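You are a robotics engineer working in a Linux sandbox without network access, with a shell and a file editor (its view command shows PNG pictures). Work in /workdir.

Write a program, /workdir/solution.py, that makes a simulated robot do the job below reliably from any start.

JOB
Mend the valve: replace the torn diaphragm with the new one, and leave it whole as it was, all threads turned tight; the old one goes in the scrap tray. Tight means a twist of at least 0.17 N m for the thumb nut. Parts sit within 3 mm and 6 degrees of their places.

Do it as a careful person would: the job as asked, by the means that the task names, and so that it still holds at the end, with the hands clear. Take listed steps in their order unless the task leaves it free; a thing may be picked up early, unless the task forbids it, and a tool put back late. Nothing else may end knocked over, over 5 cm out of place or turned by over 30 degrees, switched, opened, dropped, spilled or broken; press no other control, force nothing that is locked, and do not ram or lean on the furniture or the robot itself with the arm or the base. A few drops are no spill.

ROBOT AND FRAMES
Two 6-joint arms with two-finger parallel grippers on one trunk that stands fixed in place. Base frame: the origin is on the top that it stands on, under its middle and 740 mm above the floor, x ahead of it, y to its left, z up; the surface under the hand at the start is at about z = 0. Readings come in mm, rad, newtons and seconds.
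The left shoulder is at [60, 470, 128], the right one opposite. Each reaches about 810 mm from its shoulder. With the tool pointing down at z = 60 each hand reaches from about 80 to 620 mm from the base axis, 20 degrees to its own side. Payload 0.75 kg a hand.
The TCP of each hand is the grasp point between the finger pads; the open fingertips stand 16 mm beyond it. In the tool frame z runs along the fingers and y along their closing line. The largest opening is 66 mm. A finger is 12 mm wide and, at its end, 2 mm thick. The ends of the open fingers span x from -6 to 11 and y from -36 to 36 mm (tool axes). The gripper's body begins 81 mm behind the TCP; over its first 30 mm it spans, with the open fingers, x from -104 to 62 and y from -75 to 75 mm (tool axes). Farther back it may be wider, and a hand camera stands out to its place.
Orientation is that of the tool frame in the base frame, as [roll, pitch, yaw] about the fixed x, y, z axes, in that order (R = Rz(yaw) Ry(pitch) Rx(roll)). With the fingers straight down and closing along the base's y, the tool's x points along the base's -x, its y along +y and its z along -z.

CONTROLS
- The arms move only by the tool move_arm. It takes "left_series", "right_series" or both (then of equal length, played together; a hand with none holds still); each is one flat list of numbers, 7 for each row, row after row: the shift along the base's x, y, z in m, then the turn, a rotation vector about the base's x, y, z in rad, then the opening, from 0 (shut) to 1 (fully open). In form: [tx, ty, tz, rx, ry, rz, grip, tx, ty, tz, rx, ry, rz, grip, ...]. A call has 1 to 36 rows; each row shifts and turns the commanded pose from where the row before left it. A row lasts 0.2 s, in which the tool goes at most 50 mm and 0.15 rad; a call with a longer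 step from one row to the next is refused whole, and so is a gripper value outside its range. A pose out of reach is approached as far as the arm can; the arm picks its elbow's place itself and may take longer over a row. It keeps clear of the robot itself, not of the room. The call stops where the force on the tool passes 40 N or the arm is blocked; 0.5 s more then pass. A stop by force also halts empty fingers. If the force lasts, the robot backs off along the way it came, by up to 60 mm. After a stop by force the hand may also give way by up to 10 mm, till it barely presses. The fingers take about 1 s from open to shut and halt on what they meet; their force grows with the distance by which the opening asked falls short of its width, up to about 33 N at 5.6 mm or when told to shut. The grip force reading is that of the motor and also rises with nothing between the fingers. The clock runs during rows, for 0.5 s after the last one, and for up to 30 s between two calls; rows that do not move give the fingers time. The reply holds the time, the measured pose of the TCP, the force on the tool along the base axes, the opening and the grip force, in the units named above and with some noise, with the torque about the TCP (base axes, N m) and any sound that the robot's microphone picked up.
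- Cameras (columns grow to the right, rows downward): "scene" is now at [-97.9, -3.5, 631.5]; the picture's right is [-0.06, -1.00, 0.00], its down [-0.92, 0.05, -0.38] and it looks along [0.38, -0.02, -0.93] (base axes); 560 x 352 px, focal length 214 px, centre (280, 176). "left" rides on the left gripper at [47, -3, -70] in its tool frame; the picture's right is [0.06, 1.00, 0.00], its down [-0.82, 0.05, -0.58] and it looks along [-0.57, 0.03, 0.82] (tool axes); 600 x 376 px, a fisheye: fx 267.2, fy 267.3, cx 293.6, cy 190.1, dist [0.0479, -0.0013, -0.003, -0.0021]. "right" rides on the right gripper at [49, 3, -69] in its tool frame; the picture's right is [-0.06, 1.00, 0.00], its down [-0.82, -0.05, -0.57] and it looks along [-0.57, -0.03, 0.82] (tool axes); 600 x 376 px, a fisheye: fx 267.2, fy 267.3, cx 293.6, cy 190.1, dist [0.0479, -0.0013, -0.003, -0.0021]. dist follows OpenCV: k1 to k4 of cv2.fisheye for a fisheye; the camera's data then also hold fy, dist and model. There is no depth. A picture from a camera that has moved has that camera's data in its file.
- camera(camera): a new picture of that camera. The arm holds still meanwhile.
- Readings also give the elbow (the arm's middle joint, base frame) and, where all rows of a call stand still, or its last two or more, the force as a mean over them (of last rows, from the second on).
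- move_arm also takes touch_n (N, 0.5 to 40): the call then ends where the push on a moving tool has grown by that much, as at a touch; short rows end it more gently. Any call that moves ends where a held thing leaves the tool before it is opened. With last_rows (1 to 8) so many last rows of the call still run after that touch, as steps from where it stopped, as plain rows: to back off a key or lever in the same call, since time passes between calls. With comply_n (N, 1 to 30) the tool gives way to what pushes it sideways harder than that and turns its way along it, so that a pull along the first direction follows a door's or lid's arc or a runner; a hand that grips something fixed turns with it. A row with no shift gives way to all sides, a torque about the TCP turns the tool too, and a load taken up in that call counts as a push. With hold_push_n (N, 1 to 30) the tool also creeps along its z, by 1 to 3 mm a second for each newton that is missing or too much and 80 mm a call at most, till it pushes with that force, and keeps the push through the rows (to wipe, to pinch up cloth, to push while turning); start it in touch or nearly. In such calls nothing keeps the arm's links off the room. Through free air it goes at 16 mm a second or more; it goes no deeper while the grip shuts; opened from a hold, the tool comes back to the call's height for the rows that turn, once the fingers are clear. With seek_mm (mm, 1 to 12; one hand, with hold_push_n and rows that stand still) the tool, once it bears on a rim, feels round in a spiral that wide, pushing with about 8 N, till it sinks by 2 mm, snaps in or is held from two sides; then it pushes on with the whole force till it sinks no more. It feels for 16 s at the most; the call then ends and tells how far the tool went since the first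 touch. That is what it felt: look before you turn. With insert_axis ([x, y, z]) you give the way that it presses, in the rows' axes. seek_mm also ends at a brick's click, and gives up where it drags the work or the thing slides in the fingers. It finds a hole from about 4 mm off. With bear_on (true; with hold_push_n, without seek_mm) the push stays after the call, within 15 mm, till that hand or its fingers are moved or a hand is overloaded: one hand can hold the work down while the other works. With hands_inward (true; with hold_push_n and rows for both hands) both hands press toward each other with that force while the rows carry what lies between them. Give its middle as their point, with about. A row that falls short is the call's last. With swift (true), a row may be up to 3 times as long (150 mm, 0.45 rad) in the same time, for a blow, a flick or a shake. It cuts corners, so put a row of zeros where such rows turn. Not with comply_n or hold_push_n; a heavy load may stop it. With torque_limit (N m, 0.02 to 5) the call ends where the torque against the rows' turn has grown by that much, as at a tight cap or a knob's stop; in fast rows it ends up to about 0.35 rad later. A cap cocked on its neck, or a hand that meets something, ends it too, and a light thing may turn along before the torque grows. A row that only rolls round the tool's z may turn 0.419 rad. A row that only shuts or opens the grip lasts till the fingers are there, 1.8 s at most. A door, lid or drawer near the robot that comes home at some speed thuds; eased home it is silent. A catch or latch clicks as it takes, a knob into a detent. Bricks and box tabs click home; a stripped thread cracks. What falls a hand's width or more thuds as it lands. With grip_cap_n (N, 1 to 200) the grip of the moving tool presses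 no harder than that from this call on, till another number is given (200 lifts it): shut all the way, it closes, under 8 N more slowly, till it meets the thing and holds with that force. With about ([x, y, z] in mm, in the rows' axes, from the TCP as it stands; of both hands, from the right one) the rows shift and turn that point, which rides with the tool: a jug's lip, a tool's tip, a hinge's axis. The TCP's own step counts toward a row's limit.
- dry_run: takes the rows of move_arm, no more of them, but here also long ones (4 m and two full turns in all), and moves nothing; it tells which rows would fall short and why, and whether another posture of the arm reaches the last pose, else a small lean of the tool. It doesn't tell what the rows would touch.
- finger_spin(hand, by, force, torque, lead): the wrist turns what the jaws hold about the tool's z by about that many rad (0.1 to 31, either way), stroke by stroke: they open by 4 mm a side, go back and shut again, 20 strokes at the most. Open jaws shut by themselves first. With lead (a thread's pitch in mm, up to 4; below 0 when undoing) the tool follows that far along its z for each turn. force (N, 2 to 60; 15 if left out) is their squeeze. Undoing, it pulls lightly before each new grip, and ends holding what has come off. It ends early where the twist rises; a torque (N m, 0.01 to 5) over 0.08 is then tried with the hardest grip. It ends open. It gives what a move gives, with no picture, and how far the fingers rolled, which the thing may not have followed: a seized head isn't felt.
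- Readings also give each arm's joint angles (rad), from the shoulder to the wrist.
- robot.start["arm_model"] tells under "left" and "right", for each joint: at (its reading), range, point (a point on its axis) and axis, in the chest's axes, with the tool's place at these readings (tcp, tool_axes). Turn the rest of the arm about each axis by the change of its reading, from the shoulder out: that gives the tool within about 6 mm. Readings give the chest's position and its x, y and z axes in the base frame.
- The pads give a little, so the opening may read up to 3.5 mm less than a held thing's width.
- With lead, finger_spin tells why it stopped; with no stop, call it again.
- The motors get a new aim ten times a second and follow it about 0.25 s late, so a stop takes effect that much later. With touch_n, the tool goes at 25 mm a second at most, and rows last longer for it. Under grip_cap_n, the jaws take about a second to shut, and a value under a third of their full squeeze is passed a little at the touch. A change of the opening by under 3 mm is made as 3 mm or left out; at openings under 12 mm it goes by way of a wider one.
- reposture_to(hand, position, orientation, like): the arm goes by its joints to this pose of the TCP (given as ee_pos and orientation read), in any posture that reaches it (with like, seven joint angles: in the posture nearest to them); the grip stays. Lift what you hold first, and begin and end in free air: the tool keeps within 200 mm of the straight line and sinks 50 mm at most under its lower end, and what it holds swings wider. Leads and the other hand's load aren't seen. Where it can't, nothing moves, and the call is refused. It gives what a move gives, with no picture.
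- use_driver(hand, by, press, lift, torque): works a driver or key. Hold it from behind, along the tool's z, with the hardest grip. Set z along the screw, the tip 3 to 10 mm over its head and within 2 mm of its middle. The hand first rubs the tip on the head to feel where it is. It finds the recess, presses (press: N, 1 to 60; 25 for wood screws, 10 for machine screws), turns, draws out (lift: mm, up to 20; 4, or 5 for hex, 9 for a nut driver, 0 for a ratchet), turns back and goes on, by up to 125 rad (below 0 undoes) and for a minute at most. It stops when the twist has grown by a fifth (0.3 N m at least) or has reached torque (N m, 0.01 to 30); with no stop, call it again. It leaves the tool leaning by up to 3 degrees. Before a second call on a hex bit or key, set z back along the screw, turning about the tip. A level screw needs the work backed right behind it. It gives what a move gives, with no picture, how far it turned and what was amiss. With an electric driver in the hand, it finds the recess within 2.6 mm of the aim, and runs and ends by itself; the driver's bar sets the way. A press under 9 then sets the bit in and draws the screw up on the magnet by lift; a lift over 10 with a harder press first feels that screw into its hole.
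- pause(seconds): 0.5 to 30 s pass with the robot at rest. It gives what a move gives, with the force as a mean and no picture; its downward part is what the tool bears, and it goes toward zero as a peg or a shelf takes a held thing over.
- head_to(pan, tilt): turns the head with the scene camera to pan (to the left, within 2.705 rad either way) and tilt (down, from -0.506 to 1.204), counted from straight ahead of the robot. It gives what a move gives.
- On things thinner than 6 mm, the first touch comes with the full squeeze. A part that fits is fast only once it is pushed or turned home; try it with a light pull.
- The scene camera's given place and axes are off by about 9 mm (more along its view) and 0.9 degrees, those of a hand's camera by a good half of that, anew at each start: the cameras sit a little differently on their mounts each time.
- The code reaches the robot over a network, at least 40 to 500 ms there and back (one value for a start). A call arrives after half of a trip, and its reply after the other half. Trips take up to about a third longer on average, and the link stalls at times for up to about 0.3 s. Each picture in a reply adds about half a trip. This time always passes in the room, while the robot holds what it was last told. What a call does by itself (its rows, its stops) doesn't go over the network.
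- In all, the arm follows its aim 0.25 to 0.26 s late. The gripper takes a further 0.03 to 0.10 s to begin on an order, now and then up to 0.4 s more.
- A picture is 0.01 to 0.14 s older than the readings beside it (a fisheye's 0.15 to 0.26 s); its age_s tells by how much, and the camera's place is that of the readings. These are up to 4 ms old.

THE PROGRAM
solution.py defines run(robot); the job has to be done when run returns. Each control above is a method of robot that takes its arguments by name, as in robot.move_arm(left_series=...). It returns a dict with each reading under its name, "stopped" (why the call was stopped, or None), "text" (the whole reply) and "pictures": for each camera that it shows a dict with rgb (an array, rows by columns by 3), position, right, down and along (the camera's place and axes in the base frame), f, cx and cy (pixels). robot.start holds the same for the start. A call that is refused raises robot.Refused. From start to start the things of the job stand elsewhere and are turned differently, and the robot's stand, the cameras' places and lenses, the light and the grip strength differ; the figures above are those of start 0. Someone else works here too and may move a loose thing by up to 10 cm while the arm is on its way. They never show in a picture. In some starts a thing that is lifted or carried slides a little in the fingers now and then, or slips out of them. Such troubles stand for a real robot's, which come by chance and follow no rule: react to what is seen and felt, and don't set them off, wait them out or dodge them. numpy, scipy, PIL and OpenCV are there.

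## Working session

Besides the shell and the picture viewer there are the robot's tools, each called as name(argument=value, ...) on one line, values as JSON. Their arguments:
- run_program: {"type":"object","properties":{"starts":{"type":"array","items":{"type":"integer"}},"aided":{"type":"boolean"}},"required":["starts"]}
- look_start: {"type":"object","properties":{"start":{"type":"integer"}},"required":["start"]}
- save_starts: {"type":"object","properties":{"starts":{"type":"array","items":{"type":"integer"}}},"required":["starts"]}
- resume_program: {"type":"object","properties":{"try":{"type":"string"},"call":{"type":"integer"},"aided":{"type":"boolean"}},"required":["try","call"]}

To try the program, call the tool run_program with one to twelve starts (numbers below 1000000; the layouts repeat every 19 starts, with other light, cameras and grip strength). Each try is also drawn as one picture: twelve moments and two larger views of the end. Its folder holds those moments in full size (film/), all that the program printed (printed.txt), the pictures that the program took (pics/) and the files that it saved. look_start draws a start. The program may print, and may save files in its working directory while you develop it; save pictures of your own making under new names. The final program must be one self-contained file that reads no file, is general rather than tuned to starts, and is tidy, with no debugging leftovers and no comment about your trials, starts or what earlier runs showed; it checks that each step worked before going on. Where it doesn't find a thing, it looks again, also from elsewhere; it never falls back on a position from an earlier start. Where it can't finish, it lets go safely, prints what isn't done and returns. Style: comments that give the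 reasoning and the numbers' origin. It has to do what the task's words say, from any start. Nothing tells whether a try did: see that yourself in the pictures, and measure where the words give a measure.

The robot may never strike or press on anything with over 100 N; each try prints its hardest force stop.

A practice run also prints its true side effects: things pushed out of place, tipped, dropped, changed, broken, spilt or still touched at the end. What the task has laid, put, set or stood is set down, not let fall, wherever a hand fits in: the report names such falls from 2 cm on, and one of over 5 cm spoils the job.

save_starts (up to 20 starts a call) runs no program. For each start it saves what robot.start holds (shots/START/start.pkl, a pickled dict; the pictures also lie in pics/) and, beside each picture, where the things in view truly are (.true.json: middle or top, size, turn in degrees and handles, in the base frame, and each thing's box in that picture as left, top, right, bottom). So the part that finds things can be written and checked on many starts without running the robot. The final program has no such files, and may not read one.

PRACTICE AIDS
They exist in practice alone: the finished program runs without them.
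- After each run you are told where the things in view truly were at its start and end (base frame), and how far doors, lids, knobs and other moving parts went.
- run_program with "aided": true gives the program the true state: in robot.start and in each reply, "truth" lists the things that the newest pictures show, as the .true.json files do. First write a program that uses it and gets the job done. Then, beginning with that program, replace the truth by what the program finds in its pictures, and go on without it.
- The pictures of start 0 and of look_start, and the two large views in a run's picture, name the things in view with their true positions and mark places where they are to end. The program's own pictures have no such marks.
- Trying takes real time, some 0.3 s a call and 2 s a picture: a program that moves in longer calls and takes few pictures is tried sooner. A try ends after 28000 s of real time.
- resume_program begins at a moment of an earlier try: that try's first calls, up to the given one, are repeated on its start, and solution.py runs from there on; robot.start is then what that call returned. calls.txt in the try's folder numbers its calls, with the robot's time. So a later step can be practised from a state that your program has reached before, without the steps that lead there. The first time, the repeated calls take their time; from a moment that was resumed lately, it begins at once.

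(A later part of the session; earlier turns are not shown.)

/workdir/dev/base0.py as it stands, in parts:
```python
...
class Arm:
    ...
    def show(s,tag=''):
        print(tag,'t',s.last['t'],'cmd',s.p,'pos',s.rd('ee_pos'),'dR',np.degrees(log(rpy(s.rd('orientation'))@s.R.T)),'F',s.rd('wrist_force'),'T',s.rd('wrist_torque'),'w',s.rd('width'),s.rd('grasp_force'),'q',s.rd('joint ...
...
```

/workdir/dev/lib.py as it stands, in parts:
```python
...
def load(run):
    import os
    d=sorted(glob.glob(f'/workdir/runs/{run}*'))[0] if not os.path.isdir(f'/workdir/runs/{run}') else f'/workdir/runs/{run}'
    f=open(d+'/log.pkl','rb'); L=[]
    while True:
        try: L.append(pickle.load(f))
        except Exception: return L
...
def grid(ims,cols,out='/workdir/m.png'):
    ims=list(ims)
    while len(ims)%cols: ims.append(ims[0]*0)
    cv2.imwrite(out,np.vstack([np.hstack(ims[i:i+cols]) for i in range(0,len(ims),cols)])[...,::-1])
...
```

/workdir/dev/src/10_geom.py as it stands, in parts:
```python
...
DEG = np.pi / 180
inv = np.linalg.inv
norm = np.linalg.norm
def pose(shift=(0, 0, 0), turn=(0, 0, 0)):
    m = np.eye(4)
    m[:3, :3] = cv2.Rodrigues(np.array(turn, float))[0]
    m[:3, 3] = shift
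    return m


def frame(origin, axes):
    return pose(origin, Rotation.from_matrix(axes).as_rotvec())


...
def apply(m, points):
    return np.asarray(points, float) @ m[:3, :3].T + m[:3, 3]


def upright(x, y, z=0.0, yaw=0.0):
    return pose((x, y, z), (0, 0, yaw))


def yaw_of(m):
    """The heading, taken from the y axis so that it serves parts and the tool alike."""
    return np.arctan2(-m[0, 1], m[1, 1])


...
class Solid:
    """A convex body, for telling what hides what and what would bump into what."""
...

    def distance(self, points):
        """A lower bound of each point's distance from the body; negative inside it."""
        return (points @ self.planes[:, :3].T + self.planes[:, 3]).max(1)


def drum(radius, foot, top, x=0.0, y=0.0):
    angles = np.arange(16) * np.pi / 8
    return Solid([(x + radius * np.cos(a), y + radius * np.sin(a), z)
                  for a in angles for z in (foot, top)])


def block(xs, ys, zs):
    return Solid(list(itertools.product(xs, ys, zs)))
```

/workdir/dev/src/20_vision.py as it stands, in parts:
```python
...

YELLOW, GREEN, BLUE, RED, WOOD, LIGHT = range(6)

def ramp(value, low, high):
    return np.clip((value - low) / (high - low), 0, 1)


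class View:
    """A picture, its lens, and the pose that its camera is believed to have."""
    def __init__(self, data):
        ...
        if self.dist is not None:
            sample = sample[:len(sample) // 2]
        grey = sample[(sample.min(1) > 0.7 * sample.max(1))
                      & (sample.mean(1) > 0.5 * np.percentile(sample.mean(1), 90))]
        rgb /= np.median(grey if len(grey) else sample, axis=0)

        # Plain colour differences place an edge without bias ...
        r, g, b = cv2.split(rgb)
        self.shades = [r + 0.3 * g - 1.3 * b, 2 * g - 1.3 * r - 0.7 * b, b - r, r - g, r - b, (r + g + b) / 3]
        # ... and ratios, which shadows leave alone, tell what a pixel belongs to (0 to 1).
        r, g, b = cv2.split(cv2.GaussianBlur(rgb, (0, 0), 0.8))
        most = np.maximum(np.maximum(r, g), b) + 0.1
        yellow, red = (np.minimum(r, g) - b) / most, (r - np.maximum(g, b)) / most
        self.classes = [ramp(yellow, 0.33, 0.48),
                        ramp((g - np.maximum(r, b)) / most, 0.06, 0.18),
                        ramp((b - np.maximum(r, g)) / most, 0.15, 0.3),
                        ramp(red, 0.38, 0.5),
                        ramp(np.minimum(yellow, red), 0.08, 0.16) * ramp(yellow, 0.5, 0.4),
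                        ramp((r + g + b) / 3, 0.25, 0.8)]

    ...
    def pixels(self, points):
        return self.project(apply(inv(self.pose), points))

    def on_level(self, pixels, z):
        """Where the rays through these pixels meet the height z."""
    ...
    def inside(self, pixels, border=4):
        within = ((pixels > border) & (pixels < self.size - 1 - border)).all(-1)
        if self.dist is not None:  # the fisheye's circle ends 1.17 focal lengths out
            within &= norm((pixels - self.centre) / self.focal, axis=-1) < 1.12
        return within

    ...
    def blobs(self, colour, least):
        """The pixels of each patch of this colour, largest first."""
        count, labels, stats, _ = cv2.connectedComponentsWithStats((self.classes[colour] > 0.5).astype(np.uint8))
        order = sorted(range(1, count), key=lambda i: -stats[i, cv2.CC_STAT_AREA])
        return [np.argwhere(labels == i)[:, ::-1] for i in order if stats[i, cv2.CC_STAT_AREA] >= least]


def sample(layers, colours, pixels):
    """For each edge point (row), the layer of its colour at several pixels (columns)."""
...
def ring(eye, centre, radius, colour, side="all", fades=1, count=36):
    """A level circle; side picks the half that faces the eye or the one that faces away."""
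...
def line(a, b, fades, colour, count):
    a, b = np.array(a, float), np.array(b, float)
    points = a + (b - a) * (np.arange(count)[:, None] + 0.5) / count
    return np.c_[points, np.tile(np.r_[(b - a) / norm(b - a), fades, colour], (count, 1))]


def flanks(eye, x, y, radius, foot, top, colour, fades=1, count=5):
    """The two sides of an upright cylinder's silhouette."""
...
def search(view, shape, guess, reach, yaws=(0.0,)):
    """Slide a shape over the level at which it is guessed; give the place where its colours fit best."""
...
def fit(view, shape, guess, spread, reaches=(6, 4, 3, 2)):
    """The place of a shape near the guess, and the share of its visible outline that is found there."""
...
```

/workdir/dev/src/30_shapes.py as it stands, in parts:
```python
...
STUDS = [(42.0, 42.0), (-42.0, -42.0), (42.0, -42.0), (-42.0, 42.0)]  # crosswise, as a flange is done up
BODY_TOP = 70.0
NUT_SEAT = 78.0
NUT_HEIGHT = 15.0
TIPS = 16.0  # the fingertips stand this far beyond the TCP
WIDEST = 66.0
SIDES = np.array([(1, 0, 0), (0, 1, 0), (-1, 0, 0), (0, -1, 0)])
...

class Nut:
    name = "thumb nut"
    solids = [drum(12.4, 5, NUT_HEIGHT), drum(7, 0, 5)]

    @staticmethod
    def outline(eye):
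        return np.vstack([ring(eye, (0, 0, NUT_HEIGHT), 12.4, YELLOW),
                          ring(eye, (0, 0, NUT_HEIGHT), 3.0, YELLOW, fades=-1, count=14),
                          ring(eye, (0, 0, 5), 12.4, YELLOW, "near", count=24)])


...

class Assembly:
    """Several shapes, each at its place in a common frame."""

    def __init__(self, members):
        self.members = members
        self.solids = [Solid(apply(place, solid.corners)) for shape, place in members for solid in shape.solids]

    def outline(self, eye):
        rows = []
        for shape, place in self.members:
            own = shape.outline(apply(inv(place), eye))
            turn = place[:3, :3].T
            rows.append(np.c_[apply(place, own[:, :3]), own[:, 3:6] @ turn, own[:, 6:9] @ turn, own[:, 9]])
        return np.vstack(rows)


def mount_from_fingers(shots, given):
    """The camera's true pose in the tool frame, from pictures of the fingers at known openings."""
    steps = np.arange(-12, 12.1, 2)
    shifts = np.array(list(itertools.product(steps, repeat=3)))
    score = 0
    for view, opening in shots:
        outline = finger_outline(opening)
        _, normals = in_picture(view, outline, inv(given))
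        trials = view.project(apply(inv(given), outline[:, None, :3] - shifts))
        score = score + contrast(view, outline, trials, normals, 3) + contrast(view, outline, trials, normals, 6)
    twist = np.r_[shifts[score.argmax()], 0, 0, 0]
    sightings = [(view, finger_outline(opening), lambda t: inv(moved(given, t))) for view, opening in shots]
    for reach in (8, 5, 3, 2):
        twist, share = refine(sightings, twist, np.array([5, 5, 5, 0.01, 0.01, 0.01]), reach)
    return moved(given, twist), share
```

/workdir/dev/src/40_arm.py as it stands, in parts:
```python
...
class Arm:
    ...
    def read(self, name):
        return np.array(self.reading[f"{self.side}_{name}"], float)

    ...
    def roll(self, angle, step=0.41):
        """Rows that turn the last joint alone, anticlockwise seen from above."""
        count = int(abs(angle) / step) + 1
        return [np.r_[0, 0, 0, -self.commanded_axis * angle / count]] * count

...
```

View /workdir/m.png

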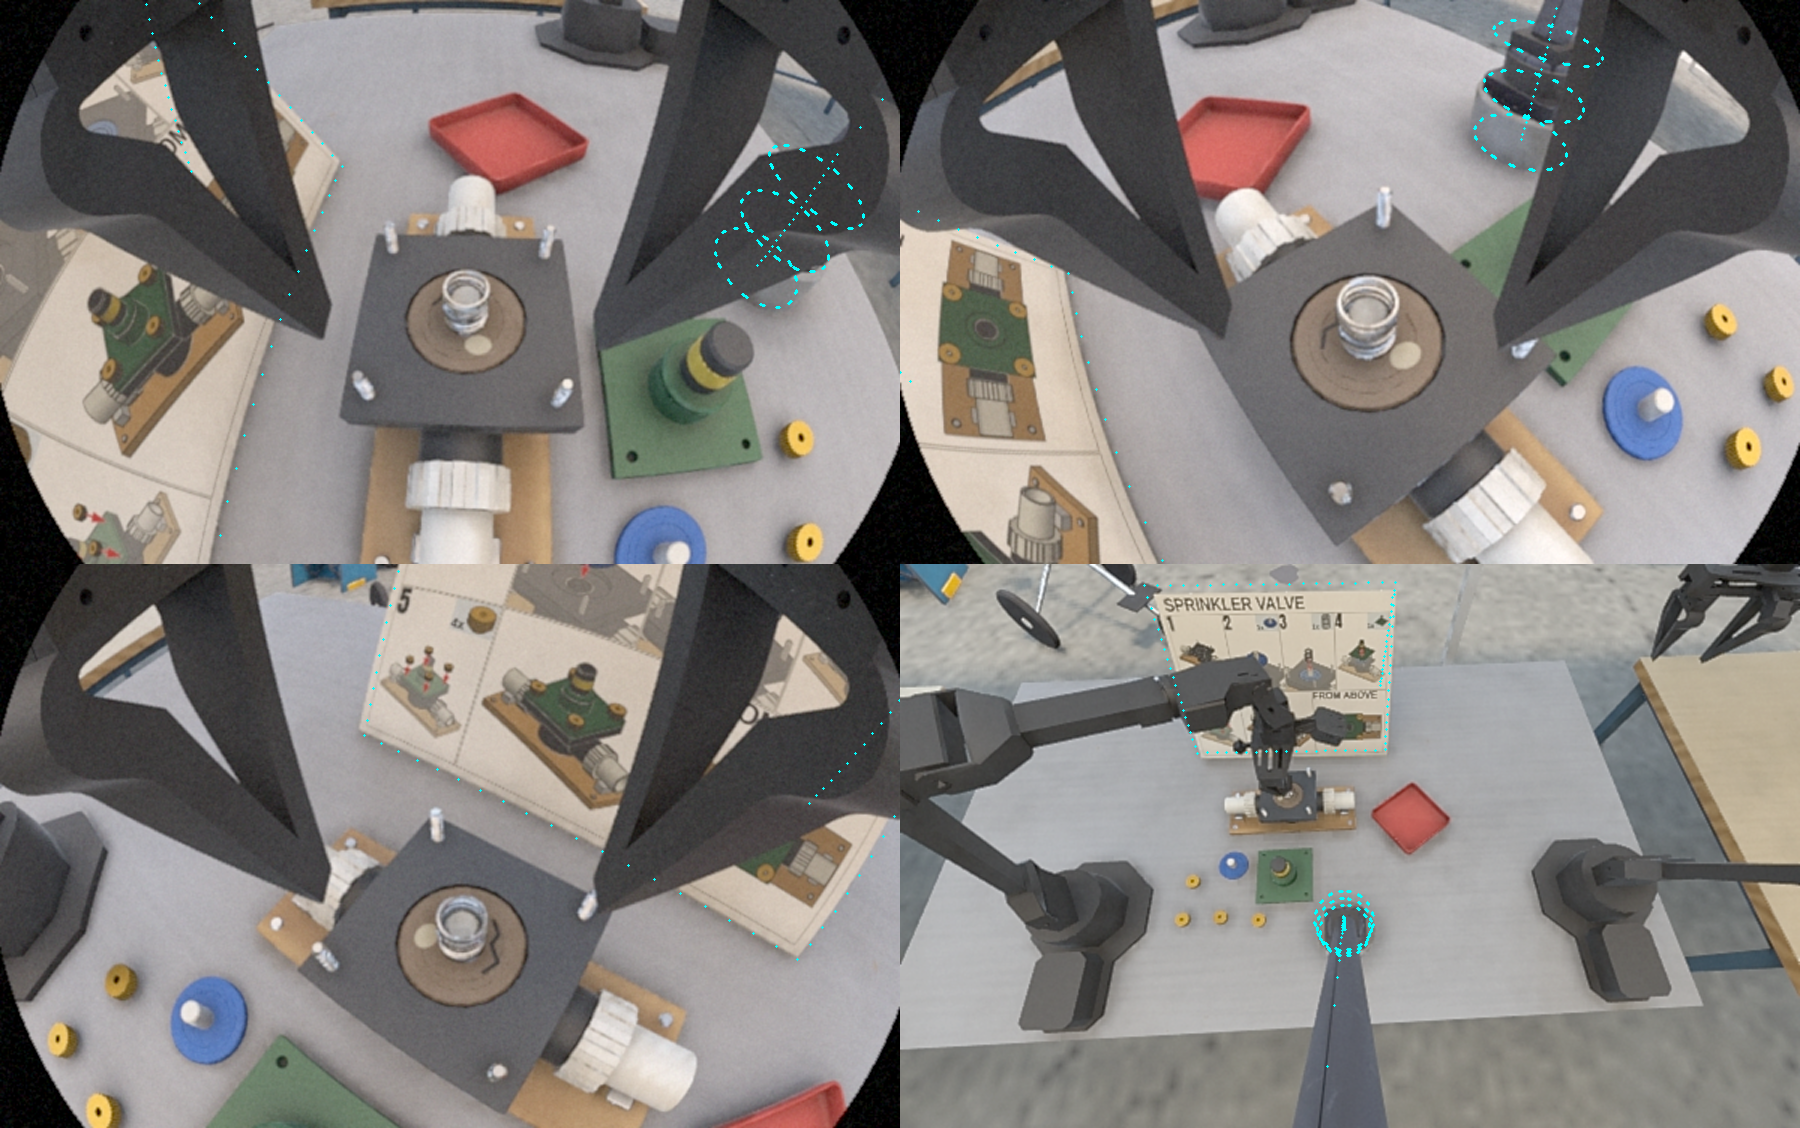

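View /workdir/runs/011_start0/film.png

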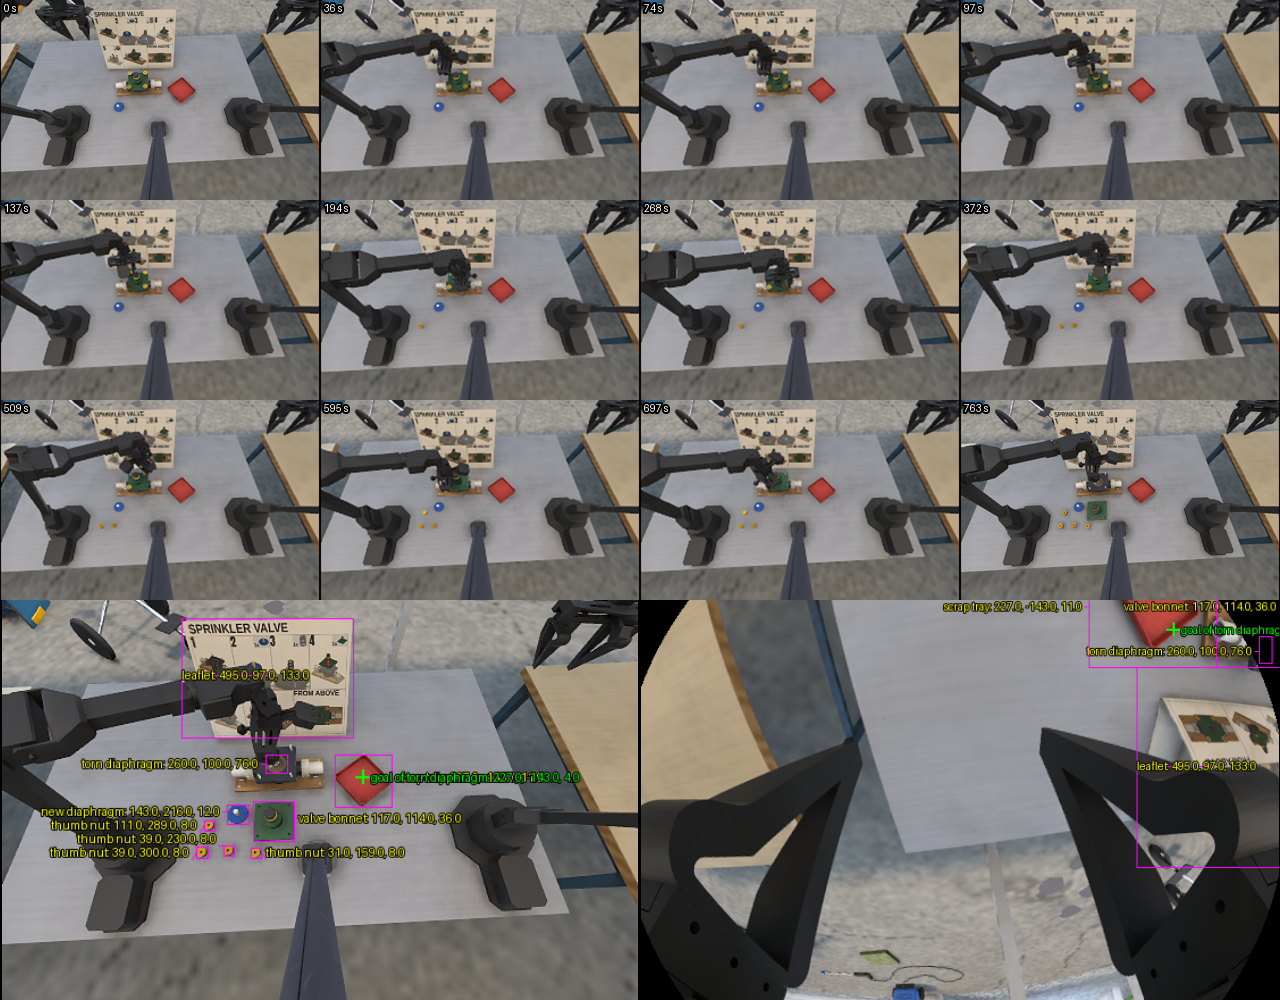

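```bash
cd /workdir/dev; python3 - <<'EOF'
s=open('src/10_geom.py').read()
a=s.index('    def distance(self, points):'); b=s.index('def drum')
s=s[:a]+'''    def gap(self, other, place):
        """The widest gap between one of this body's faces and another body, placed in its frame."""
        return (apply(place, other.corners) @ self.planes[:, :3].T + self.planes[:, 3]).min(0).max()


'''+s[b:]
open('src/10_geom.py','w').write(s)

s=open('src/20_vision.py').read()
s=s.replace('YELLOW, GREEN, BLUE, RED, WOOD, LIGHT = range(6)','YELLOW, GREEN, BLUE, RED, BROWN, PAPER, LIGHT = range(7)')
s=s.replace('b - r, r - g, r - b, (r + g + b) / 3]','b - r, r - g, r - b,\n                       2 * (r - b), (r + g + b) / 3]')
s=s.replace('''                       ramp((r + g + b) / 3, 0.25, 0.8)]''','''                       ramp((r - b) / most, 0.04, 0.09) * ramp(red, 0.14, 0.1) * ramp(r, 0.6, 0.8),
                        ramp((r + g + b) / 3, 0.25, 0.8)]''')
open('src/20_vision.py','w').write(s)

s=open('src/30_shapes.py').read()
a=s.index('class Nut:'); b=s.index('class Assembly:')
s=s[:a]+'''def square(eye, half, foot, top, colour, fades=1, corner=6):
    """The silhouette of a square slab: the lower edge of the sides that show, else the upper one."""
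    rows = []
    for out in SIDES:
        middle = half * out + (0, 0, foot if eye @ out > half else top)
        along = (half - corner) * np.cross(out, (0, 0, 1))
        rows.append(line(middle - along, middle + along, fades * out, colour, 20))
    return np.vstack(rows)


# A shape's origin is the middle of its foot. period is the turn after which it looks the same (0 if
# it is round); the fingertips take it grip_height above its foot, where it is width wide.

class Nut:
    name, colour, period = "thumb nut", YELLOW, 0
    radius, height, grip_height, width = 12.4, 15.0, 7.5, 23.0
    solids = [drum(radius, 5, height), drum(7, 0, 5)]

    @staticmethod
    def outline(eye):
        return np.vstack([ring(eye, (0, 0, 15), 12.4, YELLOW),
                          ring(eye, (0, 0, 15), 3.0, YELLOW, fades=-1, count=14),
                          ring(eye, (0, 0, 5), 12.4, YELLOW, "near", count=24)])


class Bonnet:
    name, colour, period = "bonnet", GREEN, 90 * DEG
    radius, height, grip_height, width = 76.0, 72.0, 48.0, 29.5
    solids = [block((-54, 54), (-54, 54), (0, 8)), drum(24, 8, 34), drum(15, 34, height)]

    @staticmethod
    def outline(eye):
        return np.vstack([square(eye, 54, 0.3, 7.8, GREEN), ring(eye, (0, 0, 45.4), 15, YELLOW, "near"),
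                          ring(eye, (0, 0, 60.4), 15, YELLOW, "near", -1)])


class Spring:
    name, colour, period = "spring", LIGHT, 0
    radius, height, grip_height, width = 11.0, 26.0, 13.0, 21.5
    solids = [drum(radius, 0, height)]

    @staticmethod
    def outline(eye):
        return np.vstack([ring(eye, (0, 0, 25.7), 10.8, LIGHT), flanks(eye, 0, 0, 11, 1, 24, LIGHT, count=10),
                          ring(eye, (0, 0, 0.5), 10.8, LIGHT, "near")])


class NewDiaphragm:
    name, colour, period = "new diaphragm", BLUE, 0
    radius, height, grip_height, width = 29.0, 24.0, 13.0, 13.5
    solids = [drum(radius, 0, 6), drum(7, 6, height)]

    @classmethod
    def outline(cls, eye):
        return np.vstack([ring(eye, (0, 0, 6), 29, cls.colour, "far", count=60),
                          ring(eye, (0, 0, 0), 29, cls.colour, "near", count=60),
                          ring(eye, (0, 0, 6), 7, cls.colour, "near", -1, 24), ring(eye, (0, 0, 24), 7, LIGHT, count=16)])


class TornDiaphragm(NewDiaphragm):
    name, colour = "torn diaphragm", BROWN


class Tray:
    name, colour, period = "scrap tray", RED, 90 * DEG
    radius, height, floor = 85.0, 22.0, 4.0
    solids = [Solid(apply(upright(0, 0, 0, k * period), block((54, 60), (-60, 60), (0, 22)).corners))
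              for k, period in enumerate([period] * 4)]

    @staticmethod
    def outline(eye):
        return square(eye, 60, 1, 22, RED, corner=12)


class Leaflet:
    """An A3 sheet on an easel; its origin is the middle of the sheet's foot, and it leans toward x."""

    name, colour = "leaflet", PAPER
    solids = [Solid([(x, y, z) for x, z in ((0, 0), (135, 265), (193, 0)) for y in (-210, 210)])]

    @staticmethod
    def outline(eye):
        return np.vstack([line((0, -205, 0), (0, 205, 0), (-1, 0, 0), PAPER, 40)]
                         + [line((0, 210 * way, 0), (54, 210 * way, 106), (0, way, 0), PAPER, 12) for way in (1, -1)])


class Body:
    """The valve's body, its pipes (along y) and the board that they are screwed to."""

    solids = [block((-54, 54), (-54, 54), (58, BODY_TOP)), block((-28, 28), (-134, 134), (11, 62)),
              block((-50, 50), (-130, 130), (0, 11))] + [drum(2.9, BODY_TOP, STUD_TOP, x, y) for x, y in STUDS]

    @staticmethod
    def outline(eye):
        rows = []
        for out in SIDES:
            middle, along = (50, 130, 0) * out, (45, 120, 0) * np.cross(out, (0, 0, 1))
            # Where the board's side shows, its upper and lower edge can't be told apart.
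            if (eye - middle) @ out < 8:
                rows.append(line(middle - along + (0, 0, 11), middle + along + (0, 0, 11), out, BROWN, 24))
        return np.vstack(rows)


class OpenBody(Body):
    """The body without the bonnet: its dark flange and the bright studs show."""

    @staticmethod
    def outline(eye):
        rows = [Body.outline(eye), square(eye, 54, 57.8, 69.7, LIGHT, -1)]
        for x, y in STUDS:
            rows += [flanks(eye, x, y, 2.9, 72, 85, LIGHT, count=8), ring(eye, (x, y, STUD_TOP), 2.2, LIGHT, "far", count=16),
                     ring(eye, (x, y, BODY_TOP), 2.9, LIGHT, "near", count=16)]
        return np.vstack(rows)


class Stand:
    """The robot's own fixed parts: the arms' feet, and the camera's mast, which leans back."""

    solids = [drum(110, 0, 80, 60, 470), drum(110, 0, 80, 60, -470), drum(45, 0, 130),
              Solid([(x + dx, y, z) for x, z in ((0, 130), (-150, 500)) for dx in (-25, 25) for y in (-25, 25)])]


'''+s[b:]
s=s.replace('NUT_HEIGHT = 15.0\n','STUD_TOP = 91.0\n')
open('src/30_shapes.py','w').write(s)
EOF
cat > t8.py <<'EOF'
from lib import *
ims=[]
for s in (1,3,4,7,11,14):
    st=pickle.load(open(f'/workdir/shots/{s}/start.pkl','rb')); d=st['pictures']['scene']; v=View(d)
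    C=np.array([(255,255,0),(0,200,0),(0,80,255),(255,0,0),(150,80,0),(255,255,255)]); im=np.zeros(d['rgb'].shape)+40
    for k in (5,4,0,1,2,3): im+= v.classes[k][...,None]*(C[k]-im)
    ims.append(im.astype(np.uint8))
grid(ims,3)
EOF
python3 t8.py
```

```text
(no output)
```

View /workdir/m.png

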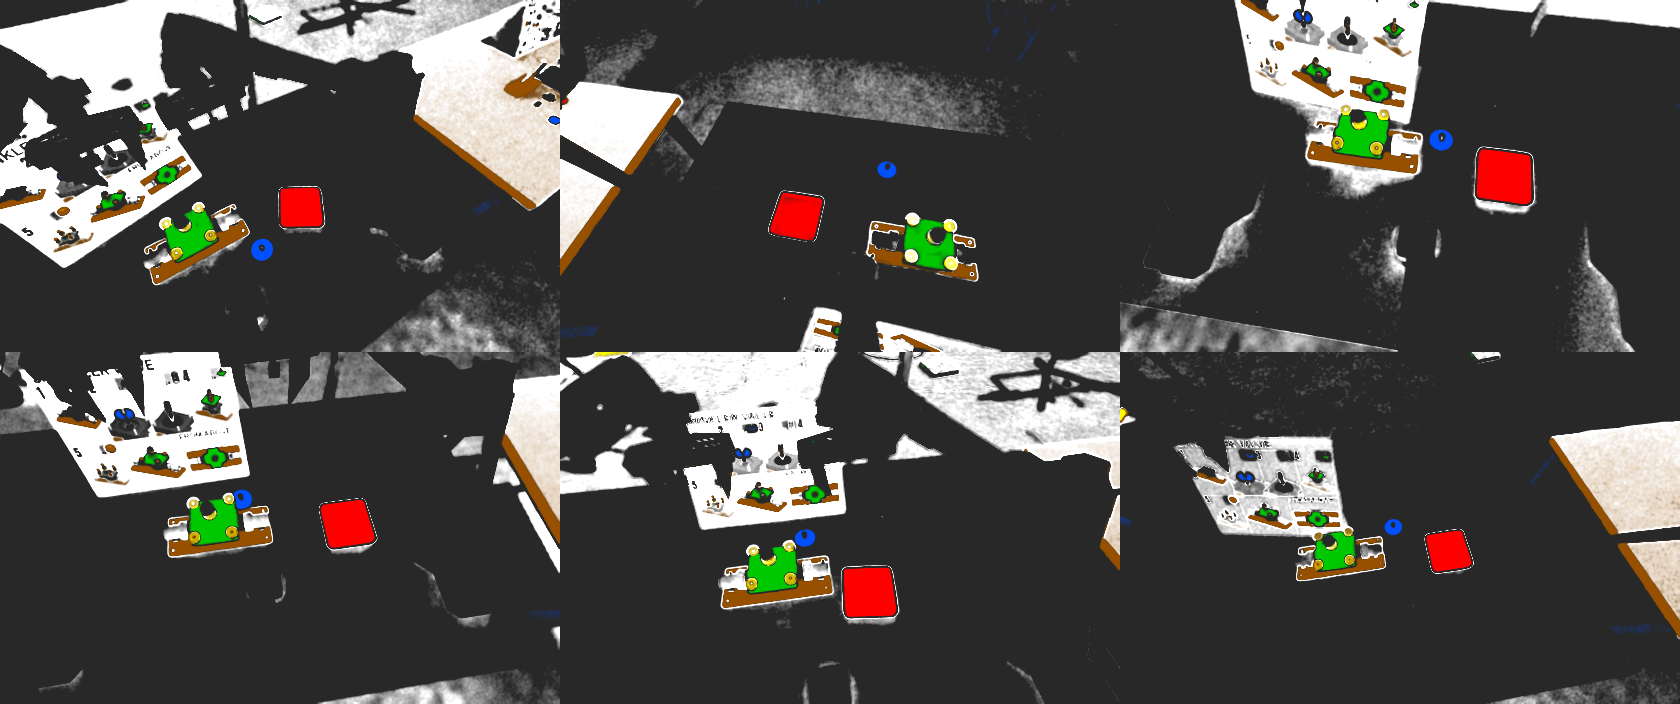

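```bash
cd /workdir/dev; cat >> src/30_shapes.py <<'EOF'
EOF
python3 - <<'EOF'
s=open('/workdir/dev/src/30_shapes.py').read()
a=s.index('def mount_from_fingers')
s=s[:a]+'''class Valve(Assembly):
    name, colour, period, radius = "valve", GREEN, 180 * DEG, 76.0

    def __init__(self):
        super().__init__([(Body, np.eye(4)), (Bonnet, upright(0, 0, BODY_TOP))]
                         + [(Nut, upright(x, y, NUT_SEAT)) for x, y in STUDS])


def sightings(view, shape, level):
    """Every place where the shape stands on the bench, with its share of fitting edges, best first.

    level is about the height at which its colour shows. The leaflet's drawings have the same colours,
    but not the size and the perspective that the real things would have there.
    """
    found = []
    for blob in view.blobs(shape.colour, 10)[:12]:
        middle = view.on_level(blob.mean(0), level)
        if norm(middle) < 700:
            yaws = np.arange(0, shape.period + DEG, 6 * DEG)
            guess = search(view, shape, upright(*middle[:2]), min(24, shape.radius), yaws)
            found.append(fit(view, shape, guess, [10, 10, 3, 0.005, 0.005, 0.1]))
    return sorted(found, key=lambda sighting: -sighting[1])


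def leaflet_sightings(view):
    """The same for the leaflet: any straight border of paper may be its foot, from either corner on."""
    found = []
    for border in cv2.findContours((view.classes[PAPER] > 0.5).astype(np.uint8), cv2.RETR_LIST,
                                   cv2.CHAIN_APPROX_SIMPLE)[-2]:
        corners = view.on_level(cv2.approxPolyDP(border, 2, True)[:, 0], 0)
        for a, b in zip(corners, np.roll(corners, 1, 0)):
            if 70 < norm(b - a) < 480 and norm(a) < 750:
                yaw = np.arctan2(a[0] - b[0], b[1] - a[1])
                for end, way in ((a, 1), (b, -1)):
                    guess = upright(*end, yaw) @ pose((0, 210 * way, 0))
                    found.append(fit(view, Leaflet, guess, [20, 20, 3, 0.005, 0.005, 0.1], (10, 8, 6, 4, 3)))
    return sorted(found, key=lambda sighting: -sighting[1])


'''+s[a:]
open('/workdir/dev/src/30_shapes.py','w').write(s)
EOF
cat > t8.py <<'EOF'
from lib import *
import time
np.set_printoptions(precision=1)
for s in range(19):
    st=pickle.load(open(f'/workdir/shots/{s}/start.pkl','rb')); d=st['pictures']['scene']; v=View(d); t0=time.time()
    T=json.load(open(glob.glob(f'/workdir/shots/{s}/pics/*scene.true.json')[0])); T=T if isinstance(T,list) else T.get('things',T)
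    def f(n):
        t=[t for t in T if n in t['name']]
        return np.array((t[0].get('centre') or t[0].get('top'))[:2]) if t else np.zeros(2)
    o=f'{s:2d}'
    for n,shape,lev in (('bonnet',Valve(),78),('tray',Tray,12),('new d',NewDiaphragm,5),('leaflet',None,0)):
        F=sightings(v,shape,lev) if shape else leaflet_sightings(v)
        p=F[0][0] if shape else F[0][0]@pose((96.5,0,0))
        if n=='bonnet': v.hiding=[(inv(v.pose)@p,x) for x in shape.solids]; px=v.pixels(apply(p,[(x+7,y,93) for x,y in STUDS])).round().astype(int)
        o+=f" | {n[:3]} {p[:2,3]-f(n)} {yaw_of(p)/DEG:.0f} {F[0][1]:.2f}/{max([x[1] for x in F if norm(x[0][:2,3]-F[0][0][:2,3])>30]+[0]):.2f}"
    print(o,f'{time.time()-t0:.1f}s',v.classes[0][px[:,1],px[:,0]],d['rgb'][px[0,1],px[0,0]])
EOF
python3 t8.py
```

```text
 0 | bon [-9.6 -3.1] 180 0.84/0.14 | tra [-7.8 -1.2] 36 0.74/0.00 | new [-9.1 -6.1] 0 0.77/0.00 | lea [-8.3 -4.7] -2 0.98/0.64 2.5s [0.1 0.  0.2 0.6] [168 145  78]
 1 | bon [-1.7 -6.6] 0 0.87/0.13 | tra [ 1.7 -8.4] 60 0.75/0.00 | new [-2.1 -6.8] 0 1.00/0.00 | lea [ 0.2 -6.3] 13 1.00/0.67 2.4s [0.5 0.5 0.4 0.6] [174 157  73]
 2 | bon [-8.5  0.6] 0 0.89/0.20 | tra [-3.8 -1.3] 0 0.99/0.00 | new [-8.5  0.9] 0 1.00/0.00 | lea [-7.8  1.2] 3 1.00/0.67 3.0s [0.4 0.6 0.3 0.5] [167 150  73]
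 3 | bon [ 7.7 -7.9] 0 0.81/0.10 | tra [11.  -7.1] 0 1.00/0.00 | new [ 9.1 -8.3] 0 0.96/0.00 | lea [-90.1 792.1] 90 0.85/0.70 1.0s [0.1 0.7 0.6 0.3] [255 241 132]
 4 | bon [-8.5 -6.5] 0 0.84/0.23 | tra [ -1.6 -12.2] 91 1.00/0.00 | new [-3.3 -7. ] 0 0.99/0.00 | lea [152.8 237.5] -62 0.73/0.72 3.6s [0.4 0.7 0.5 0.7] [176 149  68]
 5 | bon [15.5 -9.1] 179 0.85/0.14 | tra [ 16.8 -11.6] 89 1.00/0.00 | new [16.3 -9.2] 0 0.85/0.52 | lea [ 14.5 -13. ] 1 0.92/0.82 2.4s [0.5 0.4 0.5 0.3] [184 128  48]
 6 | bon [ 3.7 -0.9] 0 0.87/0.17 | tra [6.1 2.4] 47 0.50/0.00 | new [ 2.9 -3.2] 0 0.83/0.00 | lea [132.4 176.2] -73 0.61/0.51 3.5s [0.1 0.5 0.3 0.6] [221 191 106]
 7 | bon [-4.9 13.6] -180 0.89/0.14 | tra [0.7 9.1] 0 1.00/0.00 | new [-2.7 14.8] 0 1.00/0.00 | lea [-3.4 15. ] 2 0.95/0.73 2.9s [0.6 0.5 0.6 0.4] [140 117  44]
 8 | bon [0.8 5.5] 1 0.82/0.17 | tra [ 7.7 -5.6] 0 1.00/0.00 | new [8.1 0.2] 0 1.00/0.00 | lea [-303.  -503.7] -178 1.00/0.78 2.4s [0.4 0.5 0.2 0.5] [158 134  67]
 9 | bon [-3.4  9.7] 0 0.89/0.18 | tra [0.4 5.9] -0 1.00/0.00 | new [-2.4  8.9] 0 0.98/0.56 | lea [-3.3 10.2] 9 1.00/0.75 3.5s [0.  0.6 0.  0.5] [138 119  68]
10 | bon [ 5.  -4.5] 180 0.88/0.10 | tra [  9.8 -10.1] -0 1.00/0.00 | new [ 9.1 -6.6] 0 1.00/0.58 | lea [ 108.5 -150.3] 78 0.75/0.70 2.1s [0.7 0.6 0.5 0.7] [174 144  55]
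11 | bon [ 0.7 -9.7] -1 0.85/0.16 | tra [ 0.3 -9.9] 83 1.00/0.00 | new [  4.2 -11.8] 0 0.95/0.00 | lea [  0.5 -14.2] -1 0.80/0.40 2.2s [0.4 0.6 0.4 0.6] [141 116  48]
12 | bon [-3.5  8.3] -1 0.86/0.12 | tra [-4.7  6.1] -0 1.00/0.00 | new [-6.1  8.9] 0 0.95/0.00 | lea [-5.1  3.6] -0 0.95/0.67 2.3s [0.  0.3 0.  0.2] [134 112  66]
13 | bon [-6.3  4.9] 0 0.89/0.25 | tra [-4.   2.2] 16 1.00/0.00 | new [-3.5  4.1] 0 1.00/0.43 | lea [-4.5  4.7] -5 0.81/0.42 3.3s [0.5 0.7 0.6 0.7] [224 199  92]
14 | bon [ -4.9 -14.6] -0 0.91/0.22 | tra [ -3.6 -16.5] 0 1.00/0.00 | new [ -5.4 -14.7] 0 0.99/0.00 | lea [-150.8   34.2] 172 0.92/0.62 2.9s [0.2 0.6 0.3 0.5] [141 117  54]
15 | bon [-6.6 20.7] 1 0.86/0.16 | tra [ 0.2 18.7] 80 1.00/0.00 | new [-4.7 24.8] 0 0.97/0.00 | lea [-7.3 25. ] 5 0.98/0.75 2.2s [0.1 0.5 0.  0.5] [145 130  74]
16 | bon [-0.6 16.5] -180 0.89/0.18 | tra [ 4.8 14.1] -0 1.00/0.00 | new [ 4.8 19.2] 0 0.96/0.00 | lea [ 1.8 18.6] 1 0.92/0.61 2.5s [0.4 0.2 0.6 0.4] [155 123  55]
17 | bon [-18.3  15.2] 1 0.88/0.12 | tra [-9.2  9.5] 91 1.00/0.00 | new [-10.   14.2] 0 1.00/0.00 | lea [-17.7  19.4] -1 0.89/0.64 2.3s [0.3 0.5 0.4 0.6] [170 154  79]
18 | bon [-9.7 -7. ] -0 0.88/0.16 | tra [-7.7 -8.6] -0 1.00/0.00 | new [-10.4  -6.6] 0 1.00/0.49 | lea [-9.7 -7.2] 8 1.00/0.70 2.3s [0.4 0.7 0.5 0.6] [210 188 102]
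```

```bash
cd /workdir/dev; cat > t9.py <<'EOF'
from lib import *
import re
src=open('src/20_vision.py').read()
def stats(d,pts):
    v=View(d); rgb=d['rgb'].astype(np.float32); sample=cv2.blur(rgb,(5,5))[::4,::4].reshape(-1,3)+1
    grey=sample[(sample.min(1)>0.7*sample.max(1))&(sample.mean(1)>0.5*np.percentile(sample.mean(1),90))]; rgb/=np.median(grey,0); rgb=cv2.GaussianBlur(rgb,(0,0),.8)
    px=v.pixels(pts).round().astype(int); px=px[v.inside(px)]
    if not len(px): return ''
    r,g,b=np.median(rgb[px[:,1],px[:,0]],0); m=max(r,g,b)+.1
    return f'y{(min(r,g)-b)/m:.2f} r{(r-g)/m:.2f} L{m-.1:.2f}'
for s in range(19):
    st=pickle.load(open(f'/workdir/shots/{s}/start.pkl','rb')); d=st['pictures']['scene']; v=View(d)
    T=json.load(open(glob.glob(f'/workdir/shots/{s}/pics/*scene.true.json')[0])); T=T if isinstance(T,list) else T.get('things',T)
    b=[t for t in T if 'bonnet' in t['name']][0]['centre']; V=Valve(); p,_=fit(v,V,search(v,V,upright(*b[:2]),24),[10,10,3,.005,.005,.1])
    o=f"{s:2d} nut {stats(d,apply(p,[(x+7*np.cos(a),y+7*np.sin(a),93) for x,y in STUDS for a in range(6)]))} | wood {stats(d,apply(p,[(-40,y,11) for y in (-100,-80,80,100)]))}"
    l=[t for t in T if 'leaflet' in t['name']]
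    if l: q=pose(p[:3,3]-(*b[:2],0))@upright(*l[0]['centre'][:2],0,(l[0]['yaw']+90)*DEG)@pose((-96.5,0,0)); o+=f" | paper {stats(d,apply(q,[(10,y,20) for y in range(-190,190,10)]))} | before {stats(d,apply(q,[(-15,y,0) for y in range(-190,190,10)]))}"
    print(o)
EOF
python3 t9.py
```

```text
 0 nut y0.38 r0.11 L1.20 | wood y0.23 r0.23 L0.96 | paper y0.08 r0.08 L1.26 | before y0.00 r0.03 L0.81
 1 nut y0.42 r0.13 L1.19 | wood y0.25 r0.23 L0.90 | paper y0.08 r0.05 L1.22 | before y-0.01 r0.01 L0.77
 2 nut y0.41 r0.13 L1.00 | wood y0.26 r0.21 L1.06 | paper y0.09 r0.05 L1.35 | before y0.02 r0.01 L0.90
 3 nut y0.40 r-0.02 L1.38 | wood y0.20 r0.16 L0.93
 4 nut y0.42 r0.13 L1.09 | wood y0.27 r0.22 L1.03 | paper y0.09 r0.05 L1.34 | before y0.05 r0.03 L0.83
 5 nut y0.40 r0.14 L1.01 | wood y0.25 r0.22 L1.03 | paper y0.10 r0.05 L1.32 | before y0.02 r0.01 L0.86
 6 nut y0.38 r0.10 L1.21 | wood y0.26 r0.22 L1.00 | paper y0.11 r0.05 L1.28 | before y0.05 r0.04 L0.86
 7 nut y0.42 r0.15 L1.04 | wood y0.23 r0.23 L0.96 | paper y0.08 r0.06 L1.22 | before y0.01 r0.02 L0.76
 8 nut y0.40 r0.13 L1.11 | wood y0.25 r0.23 L0.98 | paper y0.09 r0.05 L1.27 | before y0.02 r0.02 L0.85
 9 nut y0.38 r0.14 L0.90 | wood y0.24 r0.20 L1.02 | paper y0.08 r0.04 L1.30 | before y0.00 r0.01 L0.86
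10 nut y0.44 r0.12 L1.30 | wood y0.25 r0.23 L0.96 | paper y0.09 r0.05 L1.26 | before y0.04 r0.03 L0.82
11 nut y0.41 r0.13 L0.92 | wood y0.27 r0.22 L1.03 | paper y0.09 r0.04 L1.39 | before y0.02 r0.01 L0.92
12 nut y0.37 r0.12 L0.93 | wood y0.24 r0.21 L1.01 | paper y0.08 r0.04 L1.31 | before y-0.00 r0.01 L0.86
13 nut y0.43 r0.15 L1.19 | wood y0.24 r0.23 L0.95 | paper y0.09 r0.06 L1.24 | before y0.04 r0.04 L0.78
14 nut y0.39 r0.16 L1.01 | wood y0.23 r0.21 L1.07 | paper y0.05 r0.04 L1.38 | before y-0.01 r0.02 L0.89
15 nut y0.38 r0.12 L0.97 | wood y0.25 r0.21 L1.01 | paper y0.08 r0.05 L1.32 | before y-0.01 r0.01 L0.88
16 nut y0.38 r0.12 L1.11 | wood y0.26 r0.23 L0.89 | paper y0.12 r0.05 L1.21 | before y0.01 r0.01 L0.82
17 nut y0.40 r0.12 L1.07 | wood y0.23 r0.23 L0.91 | paper y0.09 r0.04 L1.28 | before y0.02 r0.01 L0.77
18 nut y0.41 r0.11 L1.04 | wood y0.25 r0.21 L0.93 | paper y0.10 r0.05 L1.22 | before y0.01 r0.01 L0.78
```

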